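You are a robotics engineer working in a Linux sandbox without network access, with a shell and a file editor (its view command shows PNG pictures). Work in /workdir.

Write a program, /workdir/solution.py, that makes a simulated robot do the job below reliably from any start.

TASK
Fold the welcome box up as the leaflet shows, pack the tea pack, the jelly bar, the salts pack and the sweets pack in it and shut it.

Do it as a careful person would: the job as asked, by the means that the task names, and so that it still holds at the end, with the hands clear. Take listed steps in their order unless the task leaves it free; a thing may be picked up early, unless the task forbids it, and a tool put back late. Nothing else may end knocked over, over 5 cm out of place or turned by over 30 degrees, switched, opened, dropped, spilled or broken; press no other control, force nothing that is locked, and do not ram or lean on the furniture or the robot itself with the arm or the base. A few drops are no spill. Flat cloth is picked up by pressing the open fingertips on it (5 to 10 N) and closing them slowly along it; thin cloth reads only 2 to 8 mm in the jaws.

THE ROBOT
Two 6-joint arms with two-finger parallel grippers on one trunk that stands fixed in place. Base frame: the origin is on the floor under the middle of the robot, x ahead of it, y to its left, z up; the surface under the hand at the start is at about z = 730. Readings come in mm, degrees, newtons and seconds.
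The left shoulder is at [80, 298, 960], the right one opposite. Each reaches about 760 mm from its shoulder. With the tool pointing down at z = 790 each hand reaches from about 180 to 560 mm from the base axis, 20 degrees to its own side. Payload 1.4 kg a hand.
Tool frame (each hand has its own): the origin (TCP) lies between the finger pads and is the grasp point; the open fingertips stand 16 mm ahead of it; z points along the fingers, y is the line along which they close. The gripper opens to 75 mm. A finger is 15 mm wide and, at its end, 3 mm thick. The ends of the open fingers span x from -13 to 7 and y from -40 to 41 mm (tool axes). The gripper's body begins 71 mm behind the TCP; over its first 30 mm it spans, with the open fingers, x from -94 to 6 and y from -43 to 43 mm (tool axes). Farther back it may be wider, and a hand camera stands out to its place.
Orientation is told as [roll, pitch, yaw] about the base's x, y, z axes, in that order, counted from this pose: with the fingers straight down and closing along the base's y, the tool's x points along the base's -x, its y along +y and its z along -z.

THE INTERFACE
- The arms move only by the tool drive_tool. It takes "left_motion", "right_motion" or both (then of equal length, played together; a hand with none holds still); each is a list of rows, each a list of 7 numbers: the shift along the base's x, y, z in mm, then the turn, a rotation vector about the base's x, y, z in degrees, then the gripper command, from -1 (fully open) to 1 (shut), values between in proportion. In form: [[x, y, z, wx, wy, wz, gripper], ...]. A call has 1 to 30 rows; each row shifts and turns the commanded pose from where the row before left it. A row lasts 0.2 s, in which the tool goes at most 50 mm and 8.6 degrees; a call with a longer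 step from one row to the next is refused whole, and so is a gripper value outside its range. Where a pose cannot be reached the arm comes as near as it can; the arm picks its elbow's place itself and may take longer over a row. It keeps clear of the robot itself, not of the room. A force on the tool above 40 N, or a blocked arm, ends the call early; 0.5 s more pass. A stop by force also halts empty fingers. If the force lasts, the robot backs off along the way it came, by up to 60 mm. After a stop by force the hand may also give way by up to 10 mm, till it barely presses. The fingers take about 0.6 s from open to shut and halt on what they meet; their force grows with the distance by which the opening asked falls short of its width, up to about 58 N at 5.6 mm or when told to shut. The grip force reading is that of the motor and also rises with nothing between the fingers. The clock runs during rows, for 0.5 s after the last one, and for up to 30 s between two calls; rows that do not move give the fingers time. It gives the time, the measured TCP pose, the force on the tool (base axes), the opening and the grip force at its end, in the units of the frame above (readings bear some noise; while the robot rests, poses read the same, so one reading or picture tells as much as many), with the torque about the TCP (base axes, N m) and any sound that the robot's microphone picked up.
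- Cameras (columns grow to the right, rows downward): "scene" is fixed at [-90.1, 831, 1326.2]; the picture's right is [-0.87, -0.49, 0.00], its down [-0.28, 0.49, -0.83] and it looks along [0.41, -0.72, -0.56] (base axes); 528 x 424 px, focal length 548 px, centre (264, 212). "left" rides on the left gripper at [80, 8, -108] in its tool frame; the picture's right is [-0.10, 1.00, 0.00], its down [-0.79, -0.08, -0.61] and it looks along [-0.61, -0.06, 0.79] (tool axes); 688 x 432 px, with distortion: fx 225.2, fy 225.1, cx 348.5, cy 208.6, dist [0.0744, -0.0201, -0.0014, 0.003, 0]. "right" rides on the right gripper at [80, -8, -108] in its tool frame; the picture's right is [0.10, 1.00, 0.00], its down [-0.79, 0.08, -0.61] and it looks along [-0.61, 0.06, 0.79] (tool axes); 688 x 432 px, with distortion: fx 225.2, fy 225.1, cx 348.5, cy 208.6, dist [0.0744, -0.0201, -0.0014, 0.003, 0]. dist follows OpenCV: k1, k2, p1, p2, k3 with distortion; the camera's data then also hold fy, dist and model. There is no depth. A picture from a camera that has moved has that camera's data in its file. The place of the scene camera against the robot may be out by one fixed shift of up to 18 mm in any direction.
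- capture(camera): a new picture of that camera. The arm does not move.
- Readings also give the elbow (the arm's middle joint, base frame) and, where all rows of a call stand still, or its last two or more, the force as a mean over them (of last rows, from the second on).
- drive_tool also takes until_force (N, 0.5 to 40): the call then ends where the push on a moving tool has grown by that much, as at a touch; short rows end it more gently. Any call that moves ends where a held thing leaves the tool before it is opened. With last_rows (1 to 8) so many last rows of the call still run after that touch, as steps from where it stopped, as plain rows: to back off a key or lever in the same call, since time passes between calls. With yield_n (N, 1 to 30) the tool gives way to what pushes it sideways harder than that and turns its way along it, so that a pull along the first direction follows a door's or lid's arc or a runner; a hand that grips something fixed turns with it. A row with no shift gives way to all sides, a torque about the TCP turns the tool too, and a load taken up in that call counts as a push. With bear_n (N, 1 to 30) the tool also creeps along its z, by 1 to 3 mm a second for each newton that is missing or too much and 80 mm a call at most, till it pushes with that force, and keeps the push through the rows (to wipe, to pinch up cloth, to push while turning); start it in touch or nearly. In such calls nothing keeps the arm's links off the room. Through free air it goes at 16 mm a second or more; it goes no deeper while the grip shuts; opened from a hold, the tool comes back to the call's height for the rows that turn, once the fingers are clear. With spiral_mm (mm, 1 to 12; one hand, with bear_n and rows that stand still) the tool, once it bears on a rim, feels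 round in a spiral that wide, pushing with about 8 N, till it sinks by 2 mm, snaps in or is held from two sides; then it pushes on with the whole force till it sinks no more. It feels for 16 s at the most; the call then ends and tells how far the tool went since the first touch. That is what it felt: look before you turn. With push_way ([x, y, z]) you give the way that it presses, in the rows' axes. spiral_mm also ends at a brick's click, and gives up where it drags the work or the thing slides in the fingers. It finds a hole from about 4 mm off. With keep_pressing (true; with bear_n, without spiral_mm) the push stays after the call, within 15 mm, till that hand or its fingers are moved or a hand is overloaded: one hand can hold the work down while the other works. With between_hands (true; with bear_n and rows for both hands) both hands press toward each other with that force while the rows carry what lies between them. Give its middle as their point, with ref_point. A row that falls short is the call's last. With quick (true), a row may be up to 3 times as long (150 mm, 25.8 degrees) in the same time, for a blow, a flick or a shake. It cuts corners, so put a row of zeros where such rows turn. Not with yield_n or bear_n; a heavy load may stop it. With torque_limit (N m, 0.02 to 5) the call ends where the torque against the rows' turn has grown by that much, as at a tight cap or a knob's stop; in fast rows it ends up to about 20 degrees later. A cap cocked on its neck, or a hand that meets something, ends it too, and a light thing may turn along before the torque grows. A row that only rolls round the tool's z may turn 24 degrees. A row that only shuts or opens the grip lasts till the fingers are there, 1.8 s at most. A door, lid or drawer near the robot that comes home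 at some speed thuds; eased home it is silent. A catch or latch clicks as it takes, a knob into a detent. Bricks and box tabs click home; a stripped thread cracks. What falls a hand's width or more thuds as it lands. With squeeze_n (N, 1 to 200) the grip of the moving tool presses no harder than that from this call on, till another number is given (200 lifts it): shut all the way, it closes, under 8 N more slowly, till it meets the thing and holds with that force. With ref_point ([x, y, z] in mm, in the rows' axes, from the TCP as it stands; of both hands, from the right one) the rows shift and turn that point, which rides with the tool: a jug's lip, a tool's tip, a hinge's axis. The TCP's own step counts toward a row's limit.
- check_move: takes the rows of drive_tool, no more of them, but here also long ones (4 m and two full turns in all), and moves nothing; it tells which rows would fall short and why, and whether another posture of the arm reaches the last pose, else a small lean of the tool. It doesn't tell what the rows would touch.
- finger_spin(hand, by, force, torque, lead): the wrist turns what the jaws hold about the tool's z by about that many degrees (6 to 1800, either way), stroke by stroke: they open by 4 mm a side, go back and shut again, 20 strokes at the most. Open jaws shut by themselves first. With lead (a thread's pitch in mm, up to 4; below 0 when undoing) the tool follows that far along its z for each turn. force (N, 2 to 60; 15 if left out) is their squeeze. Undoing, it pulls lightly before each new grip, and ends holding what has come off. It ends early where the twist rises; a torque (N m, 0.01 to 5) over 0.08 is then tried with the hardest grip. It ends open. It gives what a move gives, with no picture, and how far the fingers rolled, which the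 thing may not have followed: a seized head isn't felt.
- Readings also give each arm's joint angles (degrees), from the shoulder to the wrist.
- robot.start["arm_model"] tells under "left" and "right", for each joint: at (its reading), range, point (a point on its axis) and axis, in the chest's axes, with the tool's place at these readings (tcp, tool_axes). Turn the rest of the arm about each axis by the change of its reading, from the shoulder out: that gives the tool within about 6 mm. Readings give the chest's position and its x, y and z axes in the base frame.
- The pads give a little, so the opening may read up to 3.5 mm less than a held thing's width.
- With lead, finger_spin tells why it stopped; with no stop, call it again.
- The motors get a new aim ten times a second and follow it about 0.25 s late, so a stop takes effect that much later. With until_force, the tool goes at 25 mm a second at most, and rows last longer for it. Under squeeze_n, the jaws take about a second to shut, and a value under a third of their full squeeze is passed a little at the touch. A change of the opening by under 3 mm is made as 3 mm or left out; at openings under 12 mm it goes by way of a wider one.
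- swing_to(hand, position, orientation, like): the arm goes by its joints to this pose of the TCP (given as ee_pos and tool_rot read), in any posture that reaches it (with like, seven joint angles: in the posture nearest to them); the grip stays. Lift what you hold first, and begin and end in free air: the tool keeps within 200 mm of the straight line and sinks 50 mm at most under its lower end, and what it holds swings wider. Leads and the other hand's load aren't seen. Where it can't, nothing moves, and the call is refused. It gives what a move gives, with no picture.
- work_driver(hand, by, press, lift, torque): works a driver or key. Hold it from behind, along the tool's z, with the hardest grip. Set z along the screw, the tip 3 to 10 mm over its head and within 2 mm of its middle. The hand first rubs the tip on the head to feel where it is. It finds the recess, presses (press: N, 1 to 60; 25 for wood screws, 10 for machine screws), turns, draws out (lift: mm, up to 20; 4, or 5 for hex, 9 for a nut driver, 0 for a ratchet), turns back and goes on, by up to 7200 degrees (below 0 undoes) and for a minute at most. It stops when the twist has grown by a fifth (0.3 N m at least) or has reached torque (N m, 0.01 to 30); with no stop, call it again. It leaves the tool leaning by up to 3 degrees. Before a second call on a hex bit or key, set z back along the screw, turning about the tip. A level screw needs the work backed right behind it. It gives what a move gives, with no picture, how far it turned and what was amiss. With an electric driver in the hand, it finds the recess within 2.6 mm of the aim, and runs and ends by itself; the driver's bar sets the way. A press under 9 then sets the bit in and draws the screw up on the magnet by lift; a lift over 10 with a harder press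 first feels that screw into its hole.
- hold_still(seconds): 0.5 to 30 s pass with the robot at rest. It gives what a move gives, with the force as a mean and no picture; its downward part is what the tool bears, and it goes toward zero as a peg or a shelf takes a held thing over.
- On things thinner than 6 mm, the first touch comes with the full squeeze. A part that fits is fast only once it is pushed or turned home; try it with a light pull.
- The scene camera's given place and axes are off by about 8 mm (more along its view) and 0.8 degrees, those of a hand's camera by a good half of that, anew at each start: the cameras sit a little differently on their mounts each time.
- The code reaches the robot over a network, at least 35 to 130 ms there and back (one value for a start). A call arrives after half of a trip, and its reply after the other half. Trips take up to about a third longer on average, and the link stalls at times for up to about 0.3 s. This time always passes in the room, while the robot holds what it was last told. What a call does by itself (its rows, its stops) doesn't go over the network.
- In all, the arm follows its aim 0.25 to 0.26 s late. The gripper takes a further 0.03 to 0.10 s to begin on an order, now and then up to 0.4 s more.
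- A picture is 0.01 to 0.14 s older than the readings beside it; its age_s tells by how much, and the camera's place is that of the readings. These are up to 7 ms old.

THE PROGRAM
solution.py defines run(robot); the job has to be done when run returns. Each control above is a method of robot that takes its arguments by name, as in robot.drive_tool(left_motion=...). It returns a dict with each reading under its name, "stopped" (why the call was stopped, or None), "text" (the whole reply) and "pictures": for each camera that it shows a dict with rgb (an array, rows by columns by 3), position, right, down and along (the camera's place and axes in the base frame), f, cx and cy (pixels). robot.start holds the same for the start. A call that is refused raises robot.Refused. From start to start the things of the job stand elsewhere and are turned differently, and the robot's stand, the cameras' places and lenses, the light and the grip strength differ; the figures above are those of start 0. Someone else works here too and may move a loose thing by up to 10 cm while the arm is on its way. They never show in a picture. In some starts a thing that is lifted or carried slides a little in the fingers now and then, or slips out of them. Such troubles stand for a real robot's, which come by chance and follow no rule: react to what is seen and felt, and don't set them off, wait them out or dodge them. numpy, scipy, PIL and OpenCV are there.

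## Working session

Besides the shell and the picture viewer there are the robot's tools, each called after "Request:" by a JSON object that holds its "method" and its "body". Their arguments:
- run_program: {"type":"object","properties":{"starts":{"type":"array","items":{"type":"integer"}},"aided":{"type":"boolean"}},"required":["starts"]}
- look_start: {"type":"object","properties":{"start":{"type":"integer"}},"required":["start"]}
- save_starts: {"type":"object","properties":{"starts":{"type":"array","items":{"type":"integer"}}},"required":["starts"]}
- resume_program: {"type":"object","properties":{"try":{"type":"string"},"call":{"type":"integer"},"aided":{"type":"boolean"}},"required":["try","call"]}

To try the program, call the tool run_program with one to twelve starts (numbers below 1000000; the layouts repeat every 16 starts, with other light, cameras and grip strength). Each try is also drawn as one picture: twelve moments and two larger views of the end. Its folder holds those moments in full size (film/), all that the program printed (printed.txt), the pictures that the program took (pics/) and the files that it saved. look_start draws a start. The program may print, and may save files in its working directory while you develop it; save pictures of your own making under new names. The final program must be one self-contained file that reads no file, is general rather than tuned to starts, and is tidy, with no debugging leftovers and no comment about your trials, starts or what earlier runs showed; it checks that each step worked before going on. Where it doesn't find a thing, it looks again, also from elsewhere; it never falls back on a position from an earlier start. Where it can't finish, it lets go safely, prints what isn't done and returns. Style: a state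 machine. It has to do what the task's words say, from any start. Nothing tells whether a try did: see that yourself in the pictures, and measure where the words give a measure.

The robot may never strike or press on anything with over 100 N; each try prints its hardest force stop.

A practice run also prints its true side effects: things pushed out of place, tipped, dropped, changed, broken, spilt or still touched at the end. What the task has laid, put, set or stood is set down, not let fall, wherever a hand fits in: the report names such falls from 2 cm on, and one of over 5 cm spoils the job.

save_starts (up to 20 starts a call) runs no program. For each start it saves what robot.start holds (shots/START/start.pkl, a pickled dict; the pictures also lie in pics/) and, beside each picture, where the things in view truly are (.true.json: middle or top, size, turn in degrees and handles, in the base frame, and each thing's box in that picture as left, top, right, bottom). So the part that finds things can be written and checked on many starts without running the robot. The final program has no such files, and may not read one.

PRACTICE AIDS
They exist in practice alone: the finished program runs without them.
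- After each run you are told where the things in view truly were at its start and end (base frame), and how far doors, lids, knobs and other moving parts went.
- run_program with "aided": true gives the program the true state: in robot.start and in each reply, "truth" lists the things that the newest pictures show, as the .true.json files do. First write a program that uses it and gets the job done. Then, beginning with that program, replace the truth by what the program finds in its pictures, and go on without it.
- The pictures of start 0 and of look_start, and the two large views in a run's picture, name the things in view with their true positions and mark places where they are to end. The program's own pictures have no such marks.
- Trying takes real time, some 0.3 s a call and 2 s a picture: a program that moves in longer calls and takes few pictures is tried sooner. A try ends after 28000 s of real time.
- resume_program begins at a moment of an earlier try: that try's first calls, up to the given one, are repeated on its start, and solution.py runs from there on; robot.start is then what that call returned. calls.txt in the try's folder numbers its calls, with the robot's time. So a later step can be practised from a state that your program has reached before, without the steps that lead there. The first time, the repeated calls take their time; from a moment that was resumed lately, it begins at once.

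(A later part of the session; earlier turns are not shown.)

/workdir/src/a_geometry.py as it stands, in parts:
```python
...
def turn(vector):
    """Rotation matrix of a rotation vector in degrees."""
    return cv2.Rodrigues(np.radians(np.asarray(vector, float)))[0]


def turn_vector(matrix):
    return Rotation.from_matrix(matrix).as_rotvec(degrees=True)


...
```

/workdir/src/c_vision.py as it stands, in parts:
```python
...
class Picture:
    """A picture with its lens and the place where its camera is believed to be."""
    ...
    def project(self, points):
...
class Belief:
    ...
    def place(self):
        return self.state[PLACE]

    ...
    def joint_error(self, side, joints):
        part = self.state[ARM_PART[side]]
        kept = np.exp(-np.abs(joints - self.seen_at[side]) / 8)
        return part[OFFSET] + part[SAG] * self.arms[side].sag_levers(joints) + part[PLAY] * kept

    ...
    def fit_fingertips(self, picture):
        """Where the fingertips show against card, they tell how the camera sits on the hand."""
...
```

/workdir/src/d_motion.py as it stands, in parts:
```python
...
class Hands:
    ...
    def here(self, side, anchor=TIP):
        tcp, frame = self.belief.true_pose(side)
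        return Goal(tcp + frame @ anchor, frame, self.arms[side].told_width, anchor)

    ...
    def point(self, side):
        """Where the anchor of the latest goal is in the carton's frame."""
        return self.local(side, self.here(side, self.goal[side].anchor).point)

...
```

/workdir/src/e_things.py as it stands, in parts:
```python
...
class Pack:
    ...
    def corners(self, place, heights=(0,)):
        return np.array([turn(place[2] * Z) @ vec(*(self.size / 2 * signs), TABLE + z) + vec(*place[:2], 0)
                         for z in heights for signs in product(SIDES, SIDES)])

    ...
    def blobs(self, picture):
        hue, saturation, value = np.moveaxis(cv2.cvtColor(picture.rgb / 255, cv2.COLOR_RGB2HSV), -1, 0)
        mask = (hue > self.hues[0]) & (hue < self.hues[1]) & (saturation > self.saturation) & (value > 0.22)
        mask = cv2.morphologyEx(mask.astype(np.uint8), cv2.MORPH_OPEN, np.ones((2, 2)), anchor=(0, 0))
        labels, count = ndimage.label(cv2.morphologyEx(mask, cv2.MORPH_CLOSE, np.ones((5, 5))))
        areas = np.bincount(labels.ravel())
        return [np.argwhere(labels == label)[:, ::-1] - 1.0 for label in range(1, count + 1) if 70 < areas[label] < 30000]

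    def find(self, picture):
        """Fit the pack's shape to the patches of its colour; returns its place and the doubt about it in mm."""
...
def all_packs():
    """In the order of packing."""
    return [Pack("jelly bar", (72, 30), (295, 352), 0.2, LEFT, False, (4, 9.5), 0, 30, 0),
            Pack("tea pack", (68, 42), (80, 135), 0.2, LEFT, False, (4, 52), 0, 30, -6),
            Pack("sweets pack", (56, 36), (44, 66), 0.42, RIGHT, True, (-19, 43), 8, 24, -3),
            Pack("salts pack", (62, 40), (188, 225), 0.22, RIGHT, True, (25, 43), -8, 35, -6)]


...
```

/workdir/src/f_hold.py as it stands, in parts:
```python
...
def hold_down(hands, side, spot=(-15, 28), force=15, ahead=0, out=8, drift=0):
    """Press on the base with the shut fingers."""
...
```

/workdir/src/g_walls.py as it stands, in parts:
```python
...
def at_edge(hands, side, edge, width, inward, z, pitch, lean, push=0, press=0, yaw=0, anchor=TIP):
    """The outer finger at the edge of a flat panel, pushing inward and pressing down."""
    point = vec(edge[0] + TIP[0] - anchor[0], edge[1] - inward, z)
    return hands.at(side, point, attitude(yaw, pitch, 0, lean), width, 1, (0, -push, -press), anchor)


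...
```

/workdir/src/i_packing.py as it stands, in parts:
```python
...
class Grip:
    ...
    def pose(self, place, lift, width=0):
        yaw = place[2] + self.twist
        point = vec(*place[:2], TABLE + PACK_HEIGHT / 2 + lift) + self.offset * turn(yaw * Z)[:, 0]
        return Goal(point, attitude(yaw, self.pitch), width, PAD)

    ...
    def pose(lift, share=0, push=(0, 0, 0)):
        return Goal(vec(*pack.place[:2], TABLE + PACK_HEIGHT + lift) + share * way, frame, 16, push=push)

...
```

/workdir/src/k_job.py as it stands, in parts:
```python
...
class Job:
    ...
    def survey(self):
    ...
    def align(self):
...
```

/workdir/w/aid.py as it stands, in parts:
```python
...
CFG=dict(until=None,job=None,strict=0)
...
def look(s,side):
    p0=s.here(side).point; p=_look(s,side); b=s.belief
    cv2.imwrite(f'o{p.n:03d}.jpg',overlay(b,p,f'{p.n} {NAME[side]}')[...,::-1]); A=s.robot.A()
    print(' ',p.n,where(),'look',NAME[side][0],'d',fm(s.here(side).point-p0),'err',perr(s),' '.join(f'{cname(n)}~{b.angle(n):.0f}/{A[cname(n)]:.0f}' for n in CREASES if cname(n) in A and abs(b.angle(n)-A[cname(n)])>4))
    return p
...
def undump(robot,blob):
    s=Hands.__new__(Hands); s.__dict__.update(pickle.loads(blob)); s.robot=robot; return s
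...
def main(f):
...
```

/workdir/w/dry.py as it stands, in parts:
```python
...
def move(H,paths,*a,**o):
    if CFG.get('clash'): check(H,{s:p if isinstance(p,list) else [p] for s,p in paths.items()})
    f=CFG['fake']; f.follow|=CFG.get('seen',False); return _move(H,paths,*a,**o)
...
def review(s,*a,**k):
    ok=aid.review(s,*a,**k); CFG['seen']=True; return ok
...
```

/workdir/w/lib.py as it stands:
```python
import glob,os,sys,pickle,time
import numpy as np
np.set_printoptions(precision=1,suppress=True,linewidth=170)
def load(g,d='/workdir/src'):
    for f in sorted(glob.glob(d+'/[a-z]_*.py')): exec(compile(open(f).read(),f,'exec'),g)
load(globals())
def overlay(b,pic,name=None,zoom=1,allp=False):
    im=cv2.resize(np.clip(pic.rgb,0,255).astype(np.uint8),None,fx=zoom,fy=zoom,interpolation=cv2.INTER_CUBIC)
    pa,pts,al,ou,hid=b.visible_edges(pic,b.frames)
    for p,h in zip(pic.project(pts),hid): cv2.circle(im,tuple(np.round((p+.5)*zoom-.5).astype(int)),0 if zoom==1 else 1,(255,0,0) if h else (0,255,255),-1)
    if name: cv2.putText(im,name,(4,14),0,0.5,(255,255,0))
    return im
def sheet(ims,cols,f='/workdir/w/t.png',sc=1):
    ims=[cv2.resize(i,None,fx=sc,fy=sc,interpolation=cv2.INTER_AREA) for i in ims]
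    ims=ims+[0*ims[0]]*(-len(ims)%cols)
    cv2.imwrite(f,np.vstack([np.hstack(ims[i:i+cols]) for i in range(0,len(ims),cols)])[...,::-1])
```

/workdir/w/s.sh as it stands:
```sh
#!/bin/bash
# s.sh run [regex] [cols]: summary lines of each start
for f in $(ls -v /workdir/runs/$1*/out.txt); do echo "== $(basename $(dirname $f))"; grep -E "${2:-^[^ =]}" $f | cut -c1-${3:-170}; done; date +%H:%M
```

```bash
cd /workdir; cat > w/x1.py <<'E'
from aid import *
def prep(robot):
    j=Job(robot); CFG['job']=j; j.survey(); j.flat_place=j.belief.place[[0,1,3]].copy(); j.align(); return j
def fine(hands,side,edge,width,push,pitch0=-6,lean=5,press=2,yaw=-10):
    def heel(inward, z, pitch=pitch0, push=0, press=0, yaw=yaw):
        return at_edge(hands, side, edge, width, inward, z, pitch, lean, push, press, yaw, HEEL)
    hands.move({side: [heel(-40, 95, 5), heel(-10, 30)]}); hands.look(side); o=[]
    for g in [heel(-10, 0), heel(-10, 0, press=press), heel(-2, 0, press=press), heel(0, 0, pitch0, push/2, press), heel(0, 0, pitch0, push, press), heel(0, 3, pitch0, push), heel(0, 6, pitch0, push)]:
        hands.move({side:g},speed=60); p=hands.point(side); F=hands.arms[side].force
        o.append(f"({p[1]-edge[1]:.1f} {p[2]:.1f}|{F[1]*side:.0f} {F[2]:.0f})")
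        if p[1]<edge[1]-12: break
    A=hands.robot.A(); fr=hands.here(side).frame
    print('* ',edge,pitch0,lean,press,' '.join(o),{k:v for k,v in A.items() if abs(v)>1.5})
    hands.move({side:[heel(-10,10),heel(-10,30)]},speed=80)
def go(robot):
    j=prep(robot); h=j.hands
    hold_down(h,LEFT,(-30, 35), 17, -10, 10, 1.5)
    fine(h,RIGHT,(78,140.5),60,5)
    fine(h,RIGHT,(78,140.5),60,5,-6,12,3)
    fine(h,RIGHT,(-91,140.5),60,5)
    fine(h,RIGHT,(-15,209),70,4.5)
E
cat > w/gx.sh <<'E'
#!/bin/bash
# gx.sh module [func]
cat > /workdir/solution.py <<EOF
import sys; sys.path.insert(0,'/workdir/w')
import aid,$1
run=aid.main($1.${2:-go})
EOF
E
bash w/gx.sh x1
```

```text
(no output)
```

Request:
{"method": "run_program", "body": {"starts": [13,29,61], "aided": true}}

```text
start 13: the program ran to its end; ended at 68 s after 60 calls; force stops 0; side effects: welcome box is still touched; picture: runs/075_start13/film.png
truly, at the start (base frame, mm): welcome box middle [361.0, -5.0, 731.0], turned -91.0 degrees; tea pack middle [442.0, 287.0, 738.0], turned -10.0 degrees; welcome box inside top [365.0, -6.0, 732.0], turned -91.0 degrees; jelly bar middle [342.0, 247.0, 738.0], turned -78.0 degrees; salts pack middle [350.0, -344.0, 738.0], turned 119.0 degrees; sweets pack middle [513.0, -325.0, 738.0], turned 50.0 degrees; welcome box right wall top middle [358.0, -158.0, 731.0], turned to 0.0 degrees (shut 90.0, open 0.0); welcome box right outer wall middle [359.0, -127.0, 731.0], turned to -0.0 degrees (shut 90.0, open 0.0); welcome box right inner wall middle [358.0, -189.0, 731.0], turned to 0.0 degrees (shut 90.0, open 0.0); welcome box right back ear middle [442.0, -122.0, 731.0], turned to 0.0 degrees (shut 90.0, open 0.0); welcome box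 right front ear middle [276.0, -120.0, 731.0], turned to -0.0 degrees (shut 90.0, open 0.0); welcome box left front ear middle [280.0, 111.0, 731.0], turned to -0.0 degrees (shut 90.0, open 0.0); welcome box left outer wall middle [363.0, 116.0, 731.0], turned to -0.0 degrees (shut 90.0, open 0.0); welcome box left wall top middle [363.0, 147.0, 731.0], turned to 0.0 degrees (shut 90.0, open 0.0); welcome box left inner wall middle [364.0, 178.0, 731.0], turned to 0.0 degrees (shut 90.0, open 0.0); welcome box back wall middle [445.0, -7.0, 731.0], turned to -0.0 degrees (shut 90.0, open 0.0)
truly, at the end (base frame, mm): welcome box middle [361.0, -5.0, 731.0], turned -91.0 degrees; tea pack middle [442.0, 287.0, 738.0], turned -10.0 degrees; welcome box inside top [365.0, -5.0, 732.0], turned -91.0 degrees; jelly bar middle [342.0, 247.0, 738.0], turned -78.0 degrees; salts pack middle [350.0, -344.0, 738.0], turned 119.0 degrees; sweets pack middle [513.0, -325.0, 738.0], turned 50.0 degrees; welcome box right inner wall middle [358.0, -188.0, 732.0], turned to 0.2 degrees (shut 90.0, open 0.0); welcome box right wall top middle [359.0, -158.0, 732.0], turned to 0.4 degrees (shut 90.0, open 0.0); welcome box front wall middle [277.0, -4.0, 731.0], turned to 0.1 degrees (shut 90.0, open 0.0); welcome box right outer wall middle [359.0, -127.0, 731.0], turned to 0.6 degrees (shut 90.0, open 0.0); welcome box left outer wall middle [363.0, 117.0, 731.0], turned to 0.0 degrees (shut 90.0, open 0.0); welcome box left front ear middle [280.0, 112.0, 731.0], turned to 0.0 degrees (shut 90.0, open 0.0); welcome box right front ear middle [276.0, -119.0, 731.0], turned to 0.8 degrees (shut 90.0, open 0.0); welcome box left wall top middle [363.0, 148.0, 731.0], turned to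 -0.0 degrees (shut 90.0, open 0.0); welcome box back wall middle [446.0, -6.0, 731.0], turned to -0.0 degrees (shut 90.0, open 0.0); welcome box right back ear middle [442.0, -121.0, 731.0], turned to 0.6 degrees (shut 90.0, open 0.0)
truly, parts that move: welcome box right wall top turns from 90 (shut) to 0 (open) degrees: 0 at the start, 0 to 0.4 on the way, 0.4 at the end; welcome box right outer wall turns from 90 (shut) to 0 (open) degrees: -0 at the start, -0 to 1.3 on the way, 0.6 at the end; welcome box right inner wall turns from 90 (shut) to 0 (open) degrees: 0 at the start, 0 to 0.2 on the way, 0.2 at the end; welcome box right back ear turns from 90 (shut) to 0 (open) degrees: 0 at the start, 0 to 2.5 on the way, 0.6 at the end; welcome box right front ear turns from 90 (shut) to 0 (open) degrees: -0 at the start, -0 to 2.1 on the way, 0.8 at the end; welcome box left front ear turns from 90 (shut) to 0 (open) degrees: -0 at the start, -0 to -0 on the way, 0 at the end; welcome box left outer wall turns from 90 (shut) to 0 (open) degrees: -0 at the start, -0 to -0 on the way, 0 at the end; welcome box left wall top turns from 90 (shut) to 0 (open) degrees: 0 at the start, 0 to 0 on the way, -0 at the end

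start 29: the program ran to its end; ended at 74 s after 66 calls; force stops 0; side effects: welcome box is still touched; picture: runs/075_start29/film.png
truly, at the start (base frame, mm): welcome box middle [361.0, -5.0, 731.0], turned -91.0 degrees; tea pack middle [442.0, 287.0, 738.0], turned -10.0 degrees; welcome box inside top [365.0, -6.0, 732.0], turned -91.0 degrees; jelly bar middle [342.0, 247.0, 738.0], turned -78.0 degrees; salts pack middle [350.0, -344.0, 738.0], turned 119.0 degrees; sweets pack middle [513.0, -325.0, 738.0], turned 50.0 degrees; welcome box left inner wall middle [364.0, 178.0, 731.0], turned to 0.0 degrees (shut 90.0, open 0.0); welcome box left wall top middle [363.0, 147.0, 731.0], turned to 0.0 degrees (shut 90.0, open 0.0); welcome box left outer wall middle [363.0, 116.0, 731.0], turned to -0.0 degrees (shut 90.0, open 0.0); welcome box left front ear middle [280.0, 111.0, 731.0], turned to -0.0 degrees (shut 90.0, open 0.0); welcome box left back ear middle [446.0, 109.0, 731.0], turned to 0.0 degrees (shut 90.0, open 0.0); welcome box left lid wing middle [532.0, 98.0, 731.0], turned to 0.0 degrees (shut 90.0, open 0.0); welcome box front wall middle [277.0, -4.0, 731.0], turned to 0.0 degrees (shut 90.0, open 0.0); welcome box back wall middle [445.0, -7.0, 731.0], turned to -0.0 degrees (shut 90.0, open 0.0); welcome box right front ear middle [276.0, -120.0, 731.0], turned to -0.0 degrees (shut 90.0, open 0.0); welcome box right wall top middle [358.0, -158.0, 731.0], turned to 0.0 degrees (shut 90.0, open 0.0)
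truly, at the end (base frame, mm): welcome box middle [361.0, -5.0, 731.0], turned -91.0 degrees; tea pack middle [442.0, 287.0, 738.0], turned -10.0 degrees; welcome box inside top [365.0, -5.0, 732.0], turned -91.0 degrees; salts pack middle [350.0, -344.0, 738.0], turned 119.0 degrees; sweets pack middle [513.0, -325.0, 738.0], turned 50.0 degrees; welcome box right inner wall middle [358.0, -188.0, 732.0], turned to -0.0 degrees (shut 90.0, open 0.0); welcome box right wall top middle [359.0, -158.0, 731.0], turned to -0.0 degrees (shut 90.0, open 0.0); welcome box front wall middle [277.0, -4.0, 731.0], turned to 0.0 degrees (shut 90.0, open 0.0); welcome box right outer wall middle [359.0, -127.0, 731.0], turned to 0.5 degrees (shut 90.0, open 0.0); welcome box left outer wall middle [363.0, 117.0, 731.0], turned to 0.0 degrees (shut 90.0, open 0.0); welcome box left front ear middle [280.0, 112.0, 731.0], turned to 0.0 degrees (shut 90.0, open 0.0); welcome box right front ear middle [276.0, -119.0, 731.0], turned to 0.8 degrees (shut 90.0, open 0.0); welcome box left wall top middle [363.0, 148.0, 731.0], turned to -0.0 degrees (shut 90.0, open 0.0); welcome box back wall middle [446.0, -6.0, 731.0], turned to -0.0 degrees (shut 90.0, open 0.0); welcome box right back ear middle [442.0, -122.0, 731.0], turned to 1.0 degrees (shut 90.0, open 0.0); welcome box left back ear middle [446.0, 109.0, 731.0], turned to 0.0 degrees (shut 90.0, open 0.0)
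truly, parts that move: welcome box left inner wall turns from 90 (shut) to 0 (open) degrees: 0 at the start, 0 to 0 on the way, -0 at the end; welcome box left wall top turns from 90 (shut) to 0 (open) degrees: 0 at the start, 0 to 0 on the way, -0 at the end; welcome box left outer wall turns from 90 (shut) to 0 (open) degrees: -0 at the start, -0 to -0 on the way, 0 at the end; welcome box left front ear turns from 90 (shut) to 0 (open) degrees: -0 at the start, -0 to -0 on the way, 0 at the end; welcome box left back ear turns from 90 (shut) to 0 (open) degrees: 0 at the start, 0 to 0 on the way, 0 at the end; welcome box left lid wing turns from 90 (shut) to 0 (open) degrees: 0 at the start, 0 to 0 on the way, 0 at the end; welcome box front wall turns from 90 (shut) to 0 (open) degrees: 0 at the start, 0 to 0 on the way, 0 at the end; welcome box back wall turns from 90 (shut) to 0 (open) degrees: -0 at the start, -0 to -0 on the way, -0 at the end

start 61: the program ran to its end; ended at 72 s after 66 calls; force stops 0; side effects: welcome box is still touched; picture: runs/075_start61/film.png
truly, at the start (base frame, mm): welcome box middle [361.0, -5.0, 731.0], turned -91.0 degrees; tea pack middle [442.0, 287.0, 738.0], turned -10.0 degrees; welcome box inside top [365.0, -6.0, 732.0], turned -91.0 degrees; jelly bar middle [342.0, 247.0, 738.0], turned -78.0 degrees; salts pack middle [350.0, -344.0, 738.0], turned 119.0 degrees; sweets pack middle [513.0, -325.0, 738.0], turned 50.0 degrees; welcome box right inner wall middle [358.0, -189.0, 731.0], turned to 0.0 degrees (shut 90.0, open 0.0); welcome box right wall top middle [358.0, -158.0, 731.0], turned to 0.0 degrees (shut 90.0, open 0.0); welcome box right outer wall middle [359.0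, -127.0, 731.0], turned to -0.0 degrees (shut 90.0, open 0.0); welcome box right front ear middle [276.0, -120.0, 731.0], turned to -0.0 degrees (shut 90.0, open 0.0); welcome box right back ear middle [442.0, -122.0, 731.0], turned to 0.0 degrees (shut 90.0, open 0.0); welcome box left front ear middle [280.0, 111.0, 731.0], turned to -0.0 degrees (shut 90.0, open 0.0); welcome box left wall top middle [363.0, 147.0, 731.0], turned to 0.0 degrees (shut 90.0, open 0.0); welcome box left outer wall middle [363.0, 116.0, 731.0], turned to -0.0 degrees (shut 90.0, open 0.0); welcome box left inner wall middle [364.0, 178.0, 731.0], turned to 0.0 degrees (shut 90.0, open 0.0); welcome box front wall middle [277.0, -4.0, 731.0], turned to 0.0 degrees (shut 90.0, open 0.0)
truly, at the end (base frame, mm): welcome box middle [361.0, -5.0, 731.0], turned -91.0 degrees; tea pack middle [442.0, 287.0, 738.0], turned -10.0 degrees; welcome box inside top [365.0, -5.0, 732.0], turned -91.0 degrees; jelly bar middle [342.0, 247.0, 738.0], turned -78.0 degrees; salts pack middle [350.0, -344.0, 738.0], turned 119.0 degrees; sweets pack middle [513.0, -325.0, 738.0], turned 50.0 degrees; welcome box right inner wall middle [358.0, -188.0, 732.0], turned to 0.0 degrees (shut 90.0, open 0.0); welcome box right wall top middle [359.0, -158.0, 732.0], turned to 0.1 degrees (shut 90.0, open 0.0); welcome box front wall middle [277.0, -4.0, 731.0], turned to 0.0 degrees (shut 90.0, open 0.0); welcome box right outer wall middle [359.0, -127.0, 731.0], turned to 0.7 degrees (shut 90.0, open 0.0); welcome box left outer wall middle [363.0, 117.0, 731.0], turned to 0.0 degrees (shut 90.0, open 0.0); welcome box left front ear middle [280.0, 112.0, 731.0], turned to 0.0 degrees (shut 90.0, open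 0.0); welcome box right front ear middle [276.0, -119.0, 731.0], turned to 0.6 degrees (shut 90.0, open 0.0); welcome box left wall top middle [363.0, 148.0, 731.0], turned to -0.0 degrees (shut 90.0, open 0.0); welcome box back wall middle [445.0, -6.0, 731.0], turned to -0.0 degrees (shut 90.0, open 0.0); welcome box right back ear middle [442.0, -122.0, 731.0], turned to 0.5 degrees (shut 90.0, open 0.0)
truly, parts that move: welcome box right inner wall turns from 90 (shut) to 0 (open) degrees: 0 at the start, 0 to 0 on the way, 0 at the end; welcome box right wall top turns from 90 (shut) to 0 (open) degrees: 0 at the start, 0 to 0.1 on the way, 0.1 at the end; welcome box right outer wall turns from 90 (shut) to 0 (open) degrees: -0 at the start, -0 to 0.7 on the way, 0.7 at the end; welcome box right front ear turns from 90 (shut) to 0 (open) degrees: -0 at the start, -0 to 1.5 on the way, 0.6 at the end; welcome box right back ear turns from 90 (shut) to 0 (open) degrees: 0 at the start, 0 to 1 on the way, 0.5 at the end; welcome box left front ear turns from 90 (shut) to 0 (open) degrees: -0 at the start, -0 to -0 on the way, 0 at the end; welcome box left wall top turns from 90 (shut) to 0 (open) degrees: 0 at the start, 0 to 0 on the way, -0 at the end; welcome box left outer wall turns from 90 (shut) to 0 (open) degrees: -0 at the start, -0 to -0 on the way, 0 at the end
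```

```bash
cd /workdir; bash w/s.sh 075 '^[^ =]' 260
```

```text
== 075_start13
*  (78, 140.5) -6 5 2 (9.7 1.4|-0 0) (9.4 -0.0|0 3) (7.3 0.7|2 0) (0.0 0.5|2 3) (-3.5 0.4|5 2) (-3.7 1.6|5 0) (-3.7 2.9|4 -0) {'RBE': 2.5}
*  (78, 140.5) -6 12 3 (10.7 2.0|1 1) (10.4 0.8|0 6) (9.6 0.7|2 5) (-0.3 1.2|4 4) (-3.2 1.2|5 6) (-3.3 1.9|4 -1) (-3.5 3.0|4 -1) {'RBE': 1.9}
*  (-91, 140.5) -6 5 2 (7.2 1.0|0 2) (7.5 0.6|0 4) (4.5 1.1|1 2) (-1.1 1.2|2 3) (-3.9 1.3|4 4) (-3.3 1.8|5 0) (-4.1 3.2|4 -1) {'RFE': 2.1}
*  (-15, 209) -6 5 2 (7.4 0.6|-0 -1) (8.2 0.3|0 1) (3.2 0.2|2 2) (1.7 0.1|2 3) (-3.9 0.0|4 2) (-3.8 0.6|4 0) (-3.8 3.5|3 -1) {}
== 075_start29
*  (78, 140.5) -6 5 2 (12.2 2.7|0 -0) (12.8 2.2|1 4) (10.9 2.2|1 2) (2.4 2.6|2 3) (-3.7 2.3|4 3) (-4.2 3.7|4 0) (-4.0 4.2|5 0) {}
*  (78, 140.5) -6 12 3 (12.9 2.9|-0 3) (13.0 2.1|1 5) (11.9 2.3|2 4) (1.3 3.0|3 3) (-3.0 2.8|4 5) (-2.8 3.2|4 0) (-2.8 3.2|4 -0) {}
*  (-91, 140.5) -6 5 2 (11.0 2.5|-0 5) (11.2 2.5|0 4) (9.9 2.7|2 5) (6.8 2.6|3 5) (-2.2 2.8|4 7) (-2.2 3.0|4 0) (-2.4 3.9|4 0) {}
*  (-15, 209) -6 5 2 (12.5 2.6|0 7) (11.3 2.6|2 6) (10.0 2.6|2 6) (7.1 2.6|4 5) (0.7 2.6|5 7) (-3.0 3.1|2 2) (-3.0 3.1|4 -1) {}
== 075_start61
*  (78, 140.5) -6 5 2 (9.5 2.4|-0 -0) (9.8 0.7|1 3) (6.7 1.4|-0 -0) (-0.4 0.9|4 3) (-1.7 1.4|5 2) (-1.8 1.8|5 0) (-1.6 1.9|3 0) {}
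*  (78, 140.5) -6 12 3 (10.9 1.4|1 0) (10.6 1.0|1 5) (9.7 1.0|2 4) (5.3 1.7|4 3) (-2.1 2.2|4 4) (-1.3 2.3|5 -1) (-1.3 2.3|4 -0) {}
*  (-91, 140.5) -6 5 2 (9.0 1.7|-1 7) (8.4 1.7|0 4) (7.1 1.6|1 4) (5.7 1.6|3 4) (-0.6 2.1|5 3) (-2.0 2.5|4 0) (-2.3 3.7|4 -1) {}
*  (-15, 209) -6 5 2 (9.2 1.9|0 2) (8.7 1.7|0 3) (7.5 1.7|2 2) (3.5 1.7|4 4) (-2.1 1.5|4 4) (-1.8 1.7|4 1) (-1.9 2.2|3 -0) {}
16:11
```

```bash
cd /workdir; f(){ awk -v a=$2 -v b=$3 '/^  spot/ && on {print} /^(  |!! )[0-9]/ {n=($1=="!!")?$2:$1; on=(n>=a && n<=b); if(on) print}' runs/074_start$1/out.txt | cut -c1-150; echo; }; f 0 19 24; f 7 125 135; f 13 168 177; f 10 31 38; f 10 118 122;  f 10 160 163; f 1 124 129
```

```text
  19 set_aside:111 l(64 287 80) e(1 -1 -3) F(-1 0 0) w66.4 B(411 125 0)-2  
  21 hover:51 r(-123 190 80) e(-2 -3 2) F(-1 -1 0) w60.1 B(411 125 0)-2  
  22 hover:52 look r d (-1 -6 -4) err (-4 0 0) 
  spot swe none
  23 withdraw:110 l(60 288 74) e(1 0 0) F(0 0 0) B(411 125 0)-2  
  24 withdraw:112 l(49 307 147) e(1 0 -6) F(-1 1 0) B(411 125 0)-2  

  127 drag:57 l(-26 88 112) e(3 -1 2) F(1 0 0) | r(11 90 107) e(-1 2 -3) F(0 0 0) B(398 -2 0)-32  
  128 drag:59 look l d (2 -3 0) err (-1 6 2) 
  129 drag:59 look r d (0 -1 0) err (-1 6 2) 
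  130 drag:61 l(-25 88 28) e(3 -1 3) F(0 0 1) | r(12 90 25) e(0 2 0) F(-1 0 1) B(398 -2 0)-32  
  131 drag:62 l(-33 88 -2) e(-3 2 -3) F(0 1 2) | r(13 92 1) e(-1 0 0) F(-2 -2 6) B(398 -2 0)-32  
  132 drag:70 l(-30 92 -2) e(-2 4 -3) F(1 0 2) | r(11 90 1) e(-2 1 0) F(-2 0 4) B(398 0 0)-16  
  133 drag:73 l(-32 90 -2) e(-2 6 -3) F(2 2 5) | r(13 91 1) e(-3 3 0) F(-2 1 4) B(398 -1 0)-15  
  134 drag:74 l(-32 91 105) e(1 1 -2) F(0 1 0) | r(14 90 107) e(1 0 -4) F(-1 0 0) B(398 -1 0)-15  
  135 view_from:70 l(-28 172 180) e(0 -1 0) F(-2 1 0) | r(-51 167 177) e(0 0 -3) F(-1 -1 -1) B(398 -1 0)-15  

  170 drag:57 l(-17 56 110) e(-2 1 -1) F(-1 1 0) | r(-19 53 168) e(-4 3 57) F(0 -1 -1) B(362 -3 0)-5 BW=75 LBE=10 LLW=-17 
  171 drag:59 look l d (-2 0 -1) err (-6 3 1) BW~60/75 LID~18/-2 LBE~18/10 LLW~-0/-17
  172 drag:59 look r d (-2 2 -1) err (-5 3 1) BW~60/75 LID~18/-2 LBE~18/10 LLW~-0/-17
  173 drag:61 l(-14 54 27) e(1 -1 1) F(0 0 0) | r(-20 50 85) e(-5 5 59) F(0 0 0) B(362 -3 0)-5 BW=75 LBE=10 
  174 drag:62 l(-16 53 3) e(-1 -2 0) F(-1 -2 4) | r(-28 61 51) e(-13 -5 49) F(0 0 1) B(362 -3 0)-5 BW=75 LBE=10 
  175 drag:70 l(-15 56 2) e(-1 1 0) F(-1 0 0) | r(-18 56 54) e(-2 -2 52) F(0 0 0) B(368 -7 0)-6 BW=74 LBE=10 
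  176 drag:73 l(-15 53 2) e(1 2 0) F(0 1 0) | r(-35 59 52) e(-2 -4 49) F(1 1 0) B(369 -8 0)-6 BW=74 LBE=10 
  177 drag:74 l(-16 56 111) e(-2 3 -2) F(0 0 0) | r(-36 55 216) e(-1 3 54) F(0 0 -2) B(369 -8 0)-6 BW=74 LBE=10 LLW=-17 

  32 hover:51 r(47 277 80) e(0 -1 1) F(-1 0 0) B(369 86 0)21  
  33 hover:52 look r d (-3 -7 -1) err (-1 -6 -2) 
  spot sal (501 -182 -80) 2.2 err (-14 -10 -1)
  34 pick:67 r(40 290 34) e(1 2 0) F(1 0 0) B(369 86 0)21  
  35 pick:68 r(36 291 31) e(-1 2 -2) F(1 0 0) B(369 86 0)21  
  36 pick:68 r(38 292 34) e(0 1 -2) F(0 1 0) B(369 86 0)21  
  37 pick:69 r(39 292 11) e(1 0 1) F(0 0 0) B(369 86 0)21  
  38 pick:71 r(38 292 10) e(0 0 1) F(0 0 0) B(369 86 0)21  

  118 pry_up:20 r(98 152 30) e(5 -1 0) F(-2 -1 0) w60.0 B(379 22 0)12  
  119 pry_up:21 look r d (-7 -4 -12) err (6 -1 -1) 
  122 pry_up:22 r(71 143 -10) e(-21 -7 -20) F(-2 -2 1) w60.0 B(378 22 0)12  
!! 122 pry_up:22 stopped in row 24 (right hand): the arm was blocked (hand on something outside); the comma 

  163 drag:73 l(-27 61 4) e(-16 10 2) F(0 -1 1) | r(0 46 11) e(33 13 9) F(-1 0 1) B(379 8 0)6  
!! 163 drag:73 stopped in row 3 (left hand): the force on the tool passed its limit at 40 N (the readings 

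  124 lift_by_ear:46 r(-89 118 2) e(3 -3 -2) F(0 -1 2) w60.3 B(384 15 0)23 BW=74 RFE=18 
  125 lift_by_ear:52 r(-81 114 14) e(8 -7 4) F(0 -6 4) w3.7 B(384 15 0)23 BW=74 RFE=27 
  126 lift_by_ear:53 r(-65 112 28) e(10 -4 1) F(-1 -1 -1) w4.2 B(384 15 0)23 BW=74 FW=31 RFE=38 
  129 lift_by_ear:54 r(-65 114 27) e(10 -6 -1) F(0 0 1) w1.1 B(384 14 0)23 BW=73 FW=38 RFE=34 
!! 129 lift_by_ear:54 stopped in row 3 (left hand): the force on the tool passed its limit at 40 N (the readings 
```

```bash
cd /workdir; ls runs/074_start8/o1[2-4]*.jpg runs/074_start0/o02*.jpg; cat > w/ov.py <<'E'
from lib import *
ims=[]
for a in sys.argv[3:]:
    r,n=a.split(':'); f=glob.glob(f'/workdir/runs/{r}/o{int(n):03d}.jpg')
    if f: im=cv2.imread(f[0])[...,::-1].copy()
    else: im=pickle.load(open(f'/workdir/runs/{r}/p{int(n):03d}.pkl','rb'))['data']['rgb'].copy()
    cv2.putText(im,a,(4,30),0,.5,(255,255,0)); ims.append(im)
sheet(ims,int(sys.argv[1]),sc=float(sys.argv[2]))
E
cd w; python ov.py 2 0.9 074_start8:128 074_start8:129 074_start0:21 074_start13:179
```

```text
runs/074_start0/o022.jpg
runs/074_start0/o028.jpg
runs/074_start0/o029.jpg
runs/074_start8/o120.jpg
runs/074_start8/o121.jpg
runs/074_start8/o128.jpg
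runs/074_start8/o129.jpg
runs/074_start8/o131.jpg
runs/074_start8/o132.jpg
runs/074_start8/o135.jpg
runs/074_start8/o145.jpg
runs/074_start8/o146.jpg
runs/074_start8/o148.jpg
runs/074_start8/o149.jpgTraceback (most recent call last):
  File "/workdir/w/ov.py", line 6, in <module>
    else: im=pickle.load(open(f'/workdir/runs/{r}/p{int(n):03d}.pkl','rb'))['data']['rgb'].copy()
                         ~~~~^^^^^^^^^^^^^^^^^^^^^^^^^^^^^^^^^^^^^^^^^^^^^
FileNotFoundError: [Errno 2] No such file or directory: '/workdir/runs/074_start0/p021.pkl'
```

View /workdir/w/t.png

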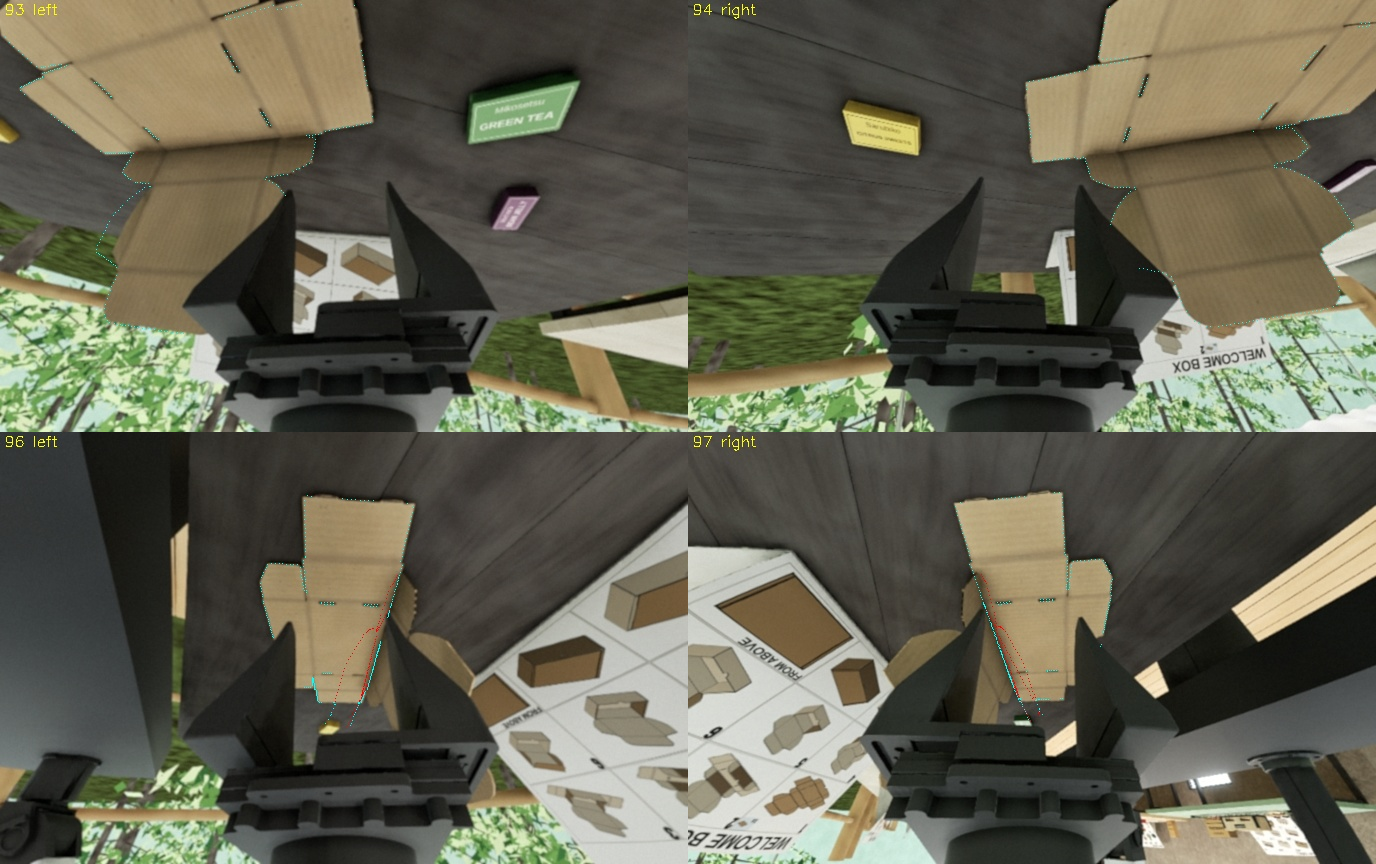

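```bash
cd /workdir/w; python ov.py 3 0.75 074_start8:128 074_start8:129 074_start0:22 074_start10:33 074_start10:119 074_start10:131; sed -n '/^  13[3-9] \|^  14[01] \|^!! 137/p' ../runs/074_start13/out.txt | cut -c1-170; sed -n '136,141p' ../runs/074_start13/calls.txt | cut -c1-200
```

```text
  137 drag:57 l(-15 60 111) e(0 5 0) F(0 0 0) | r(-16 52 111) e(-1 3 0) F(-1 -1 0) B(362 -3 0)-5 BW=75 LBE=10 LLW=-17 
!! 137 drag:57  row 5 (row 5: the arm would meet the other arm; short by 4.0 mm and 0.0 degrees)
  138 withdraw:110 l(-25 62 129) e(0 0 0) F(0 0 0) w16.1 B(362 -3 0)-5 BW=75 LBE=10 LLW=-17 
  139 withdraw:112 l(-36 85 171) e(2 0 0) F(0 0 0) w16.1 B(362 -3 0)-5 BW=75 LLW=-17 
  140 withdraw:110 r(-17 49 111) e(-1 2 -1) F(1 0 0) w16.1 B(362 -3 0)-5 BW=75 LLW=-17 
  141 withdraw:112 r(-25 71 153) e(0 5 -2) F(0 -1 0) w16.1 B(362 -3 0)-5 BW=75 LLW=-17 
136 244.6 s drive_tool
137 245.4 s swing_to
138 246.5 s drive_tool
139 247.9 s drive_tool
140 249.0 s drive_tool
141 250.4 s drive_tool
```

View /workdir/w/t.png

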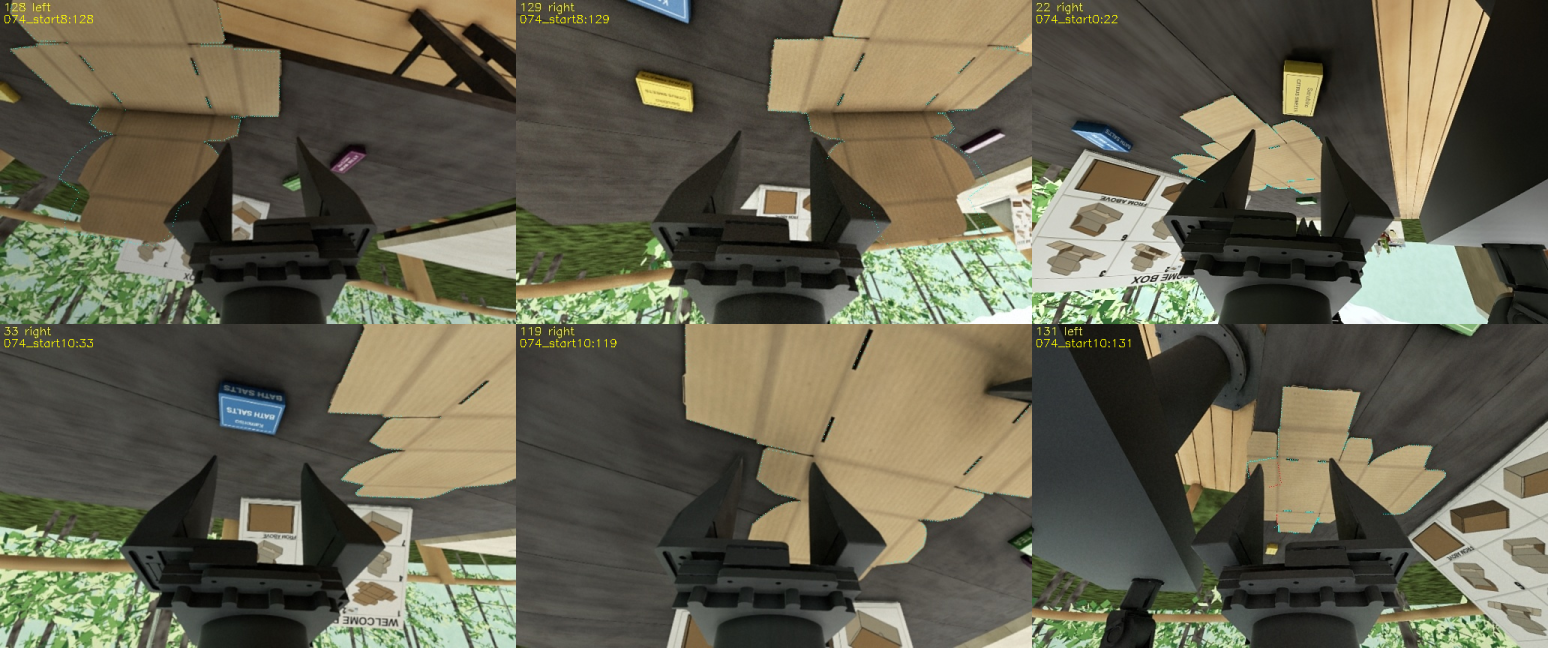

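```bash
cd /workdir/w; cat > rp.py <<'E'
from aid import *
import aid
def loadp(run,n):
    m=pickle.load(open(f'/workdir/runs/{run}/p{n:03d}.pkl','rb')); h=undump(None,m['state']); p=Picture(m['data'],m['side'],h.balance.get(m['side'])); h.belief.aim(p); return h,p,m
E
python - <<'E'
from rp import *
for n in (86,89,108,109,111,112,115,119):
    try: h,p,m=loadp('074_start10',n)
    except Exception as e: continue
    b=h.belief; s=p.side; p0=h.here(s).point; print(n,m['where'],s,b.fit(p),h.here(s).point-p0,end=' '); b.fit_fingertips(p); print(h.here(s).point-p0,'mount',b.state[ARM_PART[s]][MOUNT],np.sqrt(np.diag(b.cov))[ARM_PART[s]][MOUNT],b.place,h.balance.get(s))
h,p,m=loadp('074_start0',22); P=all_packs()
hsv=cv2.cvtColor(p.rgb/255,cv2.COLOR_RGB2HSV); print(h.balance, hsv[95:140:10,345:380:10].reshape(-1,3).T*[[1],[100],[100]])
print([ (len(x),x.mean(0)) for x in P[2].blobs(p)])
h,p,m=loadp('074_start10',33); h.belief.fit(p); print(P[3].find(p),[t for t in m['truth'] if 'salts' in t['name']],h.belief.place)
E
```

```text
89 pry_up:21 -1 (125, 196) [-0.3  0.   1.2] [-0.3  0.   1.2] mount [ 0.6 -0.8 -2.3 -0.4 -0.4 -0.3] [0.5 0.7 0.8 0.1 0.1 0.3] [373.2  12.3 731.1   9. ] [1. 1. 1.]
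108 inspect:64 1 (58, 344) [ 3.9 -1.   2. ] [ 3.8 -1.1  2.1] mount [ 3.3 -0.2 -3.5  0.2 -0.4  0.4] [0.5 0.7 0.7 0.1 0.2 0.3] [384.8   0.2 731.1  15. ] [1. 1. 1.]
109 inspect:64 -1 (52, 316) [9.  3.4 3.3] [9.  3.4 3.3] mount [ 0.6 -0.7 -2.1 -0.3 -0.4 -0.3] [0.5 0.7 0.8 0.1 0.1 0.3] [384.9  -0.  731.   15. ] [1. 1. 1.]
111 inspect:64 1 (218, 362) [-0.4  1.  -0.8] [-0.4  1.  -0.8] mount [ 3.3 -0.2 -3.9  0.2 -0.3  0.4] [0.4 0.7 0.7 0.1 0.1 0.3] [373.3  15.7 731.2  10.9] [1. 1. 1.]
112 inspect:64 -1 (232, 359) [-0.4 -1.3 -0.8] [-0.3 -1.5 -0.7] mount [ 0.2 -0.9 -1.9 -0.4 -0.4 -0.4] [0.4 0.6 0.7 0.1 0.1 0.3] [373.4  15.8 731.2  10.9] [1. 1. 1.]
115 hold_down:26 1 (178, 237) [-1.3  1.8 -1.1] [-1.3  1.8 -1.1] mount [ 3.2 -0.1 -3.9  0.2 -0.3  0.4] [0.4 0.6 0.6 0.1 0.1 0.3] [372.2  15.5 730.8  11. ] [1. 1. 1.]
119 pry_up:21 -1 (3, 204) [ 1.3 -0.6  0.3] [ 1.4 -0.6  0.3] mount [ 0.3 -1.  -1.8 -0.4 -0.4 -0.5] [0.4 0.6 0.7 0.1 0.1 0.3] [372.   15.2 730.7  10.9] [1. 1. 1.]
{1: array([1., 1., 1.]), -1: array([1., 1., 1.])} [[49.8 48.8 49.3 48.9 52.  50.5 51.2 51.5 52.6 49.6 51.7 51.7 52.  49.2 50.7 51.4 51.3 50.8 49.9 50.1]
 [92.3 79.9 76.2 79.1 41.7 37.5 41.8 41.3 42.1 28.1 41.8 41.1 41.9 48.6 39.5 39.9 42.1 38.6 35.6 42.3]
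 [36.7 38.3 39.  36.7 88.  79.6 86.9 85.4 87.3 91.1 86.1 86.5 87.7 55.9 86.9 86.1 87.3 84.2 83.4 75. ]]
[(856, array([359.3,  88.8])), (87, array([339.5, 118.3])), (87, array([363.5, 111.3]))]
(array([ 500.8, -182.2,  100.2]), np.float64(2.1915506491061163)) [{'name': 'salts pack', 'centre': [515.0, -172.0, 738.0], 'size': [62.0, 40.0, 17.0], 'yaw': -79.0, 'tilt': 0, 'foot_top_z': [730.0, 747.0]}] [368.   79.9 730.1  19.4]
```

```bash
cd /workdir/w; python - <<'E'
from rp import *
h,p,m=loadp('074_start10',119); a=overlay(h.belief,p,'pre')
h,p,m=loadp('074_start10',33); h.belief.fit(p); P=all_packs()[3]; pl,d=P.find(p); im=overlay(h.belief,p)
for x in P.blobs(p): x=x.astype(int); im[x[::3,1],x[::3,0]]=(255,0,255)
for place,c in((pl,(255,0,0)),(vec(515,-172,-79),(0,255,0))):
    for q in p.project(P.corners(place,(0,17))): cv2.circle(im,tuple(q.round().astype(int)),1,c,-1)
im=cv2.resize(im[40:184,220:449],(688,432),interpolation=cv2.INTER_CUBIC)
sheet([a,im],2)
E
grep -A3 -E '^  11[3-8] ' ../runs/074_start10/out.txt | cut -c1-150 | head -8
```

```text
  113 park:17 l(-27 214 130) e(-2 -2 0) F(1 0 0) w60.4 | r(-28 215 125) e(-3 0 -5) F(1 0 0) w60.0 B(379 22 0)12  
# BACK_WALL calls 83-113 t=168 B(379 22 0)12 
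  114 hold_down:25 l(-30 34 114) e(0 -1 4) F(0 0 1) B(379 22 0)12  
  115 hold_down:26 look l d (-1 2 -1) err (-7 -7 -1) 
  116 hold_down:27 l(-31 36 29) e(-1 0 4) F(0 0 -1) B(379 22 0)12  
  117 hold_down:28 l(-34 41 -1) e(-5 5 -3) F(0 -2 15) B(379 22 0)12  
  118 pry_up:20 r(98 152 30) e(5 -1 0) F(-2 -1 0) w60.0 B(379 22 0)12  
  119 pry_up:21 look r d (-7 -4 -12) err (6 -1 -1) 
```

View /workdir/w/t.png

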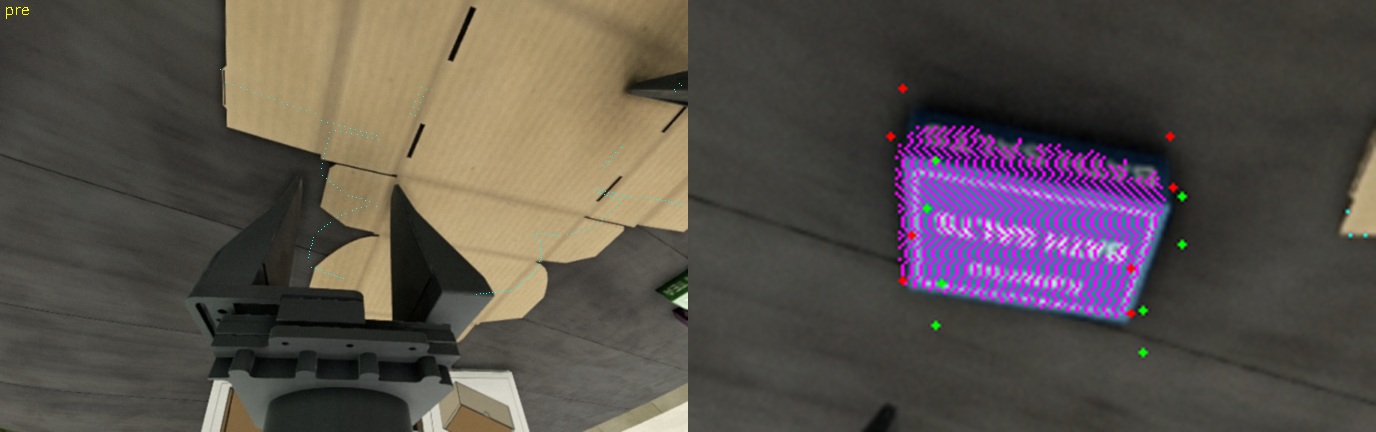

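```bash
cd /workdir/w; python - <<'E'
from rp import *
for n in (89,119):
    h,p,m=loadp('074_start10',n); d=m['data']; a=h.arms[RIGHT]; print(n,a.joints,a.pose[0],a.told[0],d['position'],d['along'],d.get('age_s'),p.eye,p.axes[:,2],h.belief.joint_error(RIGHT,a.joints))
print(a.limits.T)
E
grep -E '^  (3[89]|4[0-2]) ' ../runs/074_start10/out.txt | cut -c1-150; python ov.py 2 .7 074_start10:89 074_start10:119
```

```text
89 [26.2 69.6 41.5 69.5 87.8  2.9] [479.1 -84.  780. ] [480.4 -79.7 782.2] [ 411.7 -125.9  888.6] [ 0.5  0.3 -0.8] 0.049 [ 409.7 -142.   891.5] [ 0.5  0.3 -0.8] [-2.7  0.8  0.5  2.8 -3.   1.3]
119 [26.8 75.7 28.7 75.5 87.6  1.6] [488.5 -74.7 781.9] [483.9 -73.6 781.8] [ 422.  -119.2  891.4] [ 0.5  0.3 -0.8] 0.019 [ 419.9 -134.1  893.8] [ 0.5  0.3 -0.8] [-2.5  0.8  0.3  2.9 -2.7  1.5]
[[-148.  -88.    2.  -88.    2. -118.]
 [ 173.  118.  175.   88.  178.  118.]]
  38 pick:71 r(38 292 10) e(0 0 1) F(0 0 0) B(369 86 0)21  
  39 withdraw:110 l(122 220 75) e(-1 1 -1) F(1 0 -1) B(369 86 0)21  
  40 withdraw:112 l(119 241 151) e(-1 -1 -3) F(-1 0 0) B(369 86 0)21  
  41 withdraw:110 r(33 292 3) e(0 -1 0) F(0 0 1) w16.0 B(369 86 0)21  
  42 withdraw:112 r(14 309 147) e(-1 -1 -6) F(0 0 0) w16.0 B(369 86 0)21  
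```

View /workdir/w/t.png

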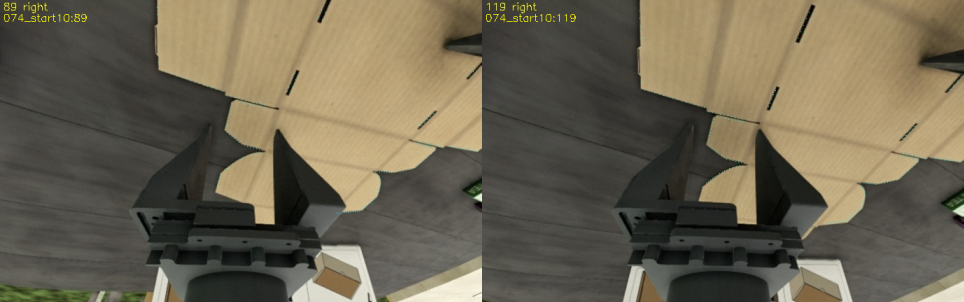

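```bash
cd /workdir/w; python - <<'E'
from rp import *
for n in (86,89,115,119,128,129):
    try: h,p,m=loadp('074_start10',n)
    except: continue
    b=h.belief; s=p.side; t=[t for t in m['truth'] if t['name']=='welcome box'][0]
    b.state[ANGLES]=0
    b.cov[ARM_PART[s],ARM_PART[s]]+=np.diag([9.]*6+[0]*18)
    b.review([p]); b.fit(p); fr=turn(b.place[3]*Z); T=turn((t['yaw']+90)*Z)
    eye=T@fr.T@(p.eye-b.place[:3])+t['centre']; ax=T@fr.T@p.axes
    print(n,s,f'{b.agreement:.2f}',eye-p.given[0],turn_vector(ax@p.given[1].T),h.arms[s].joints)
E
sed -n '116,123p' ../runs/074_start10/calls.txt; ls ../runs/074_start10/film/
```

```text
89 -1 0.64 [ 1.4 -8.1  4.2] [ 1.1  3.8 -2.9] [26.2 69.6 41.5 69.5 87.8  2.9]
115 1 0.74 [-1.6  9.4 -0.3] [-0.8 -0.2 -1.3] [ 40.2   8.7 128.7   9.4  77.8 -36.1]
119 -1 0.64 [ -7.6 -13.5  -4.4] [-0.4  7.  -3.1] [26.8 75.7 28.7 75.5 87.6  1.6]
128 1 0.65 [-4.8  0.4  1.4] [-1.4 -1.3 -1. ] [  5.2  -1.9 132.5  34.5  84.5  19.6]
129 -1 0.64 [-1.3 -3.2  1.6] [ 2.6  4.2 -1.2] [ 14.4  18.4 106.8  36.1  83.4   1.9]
116 173.1 s drive_tool
117 175.5 s drive_tool
118 177.5 s drive_tool
119 177.6 s capture
120 183.3 s drive_tool
121 184.3 s drive_tool
122 185.2 s swing_to
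123 186.2 s drive_tool
00_0s.png
01_17s.png
02_34s.png
03_54s.png
04_72s.png
05_89s.png
06_115s.png
07_137s.png
08_163s.png
09_195s.png
10_231s.png
11_257s.png
```

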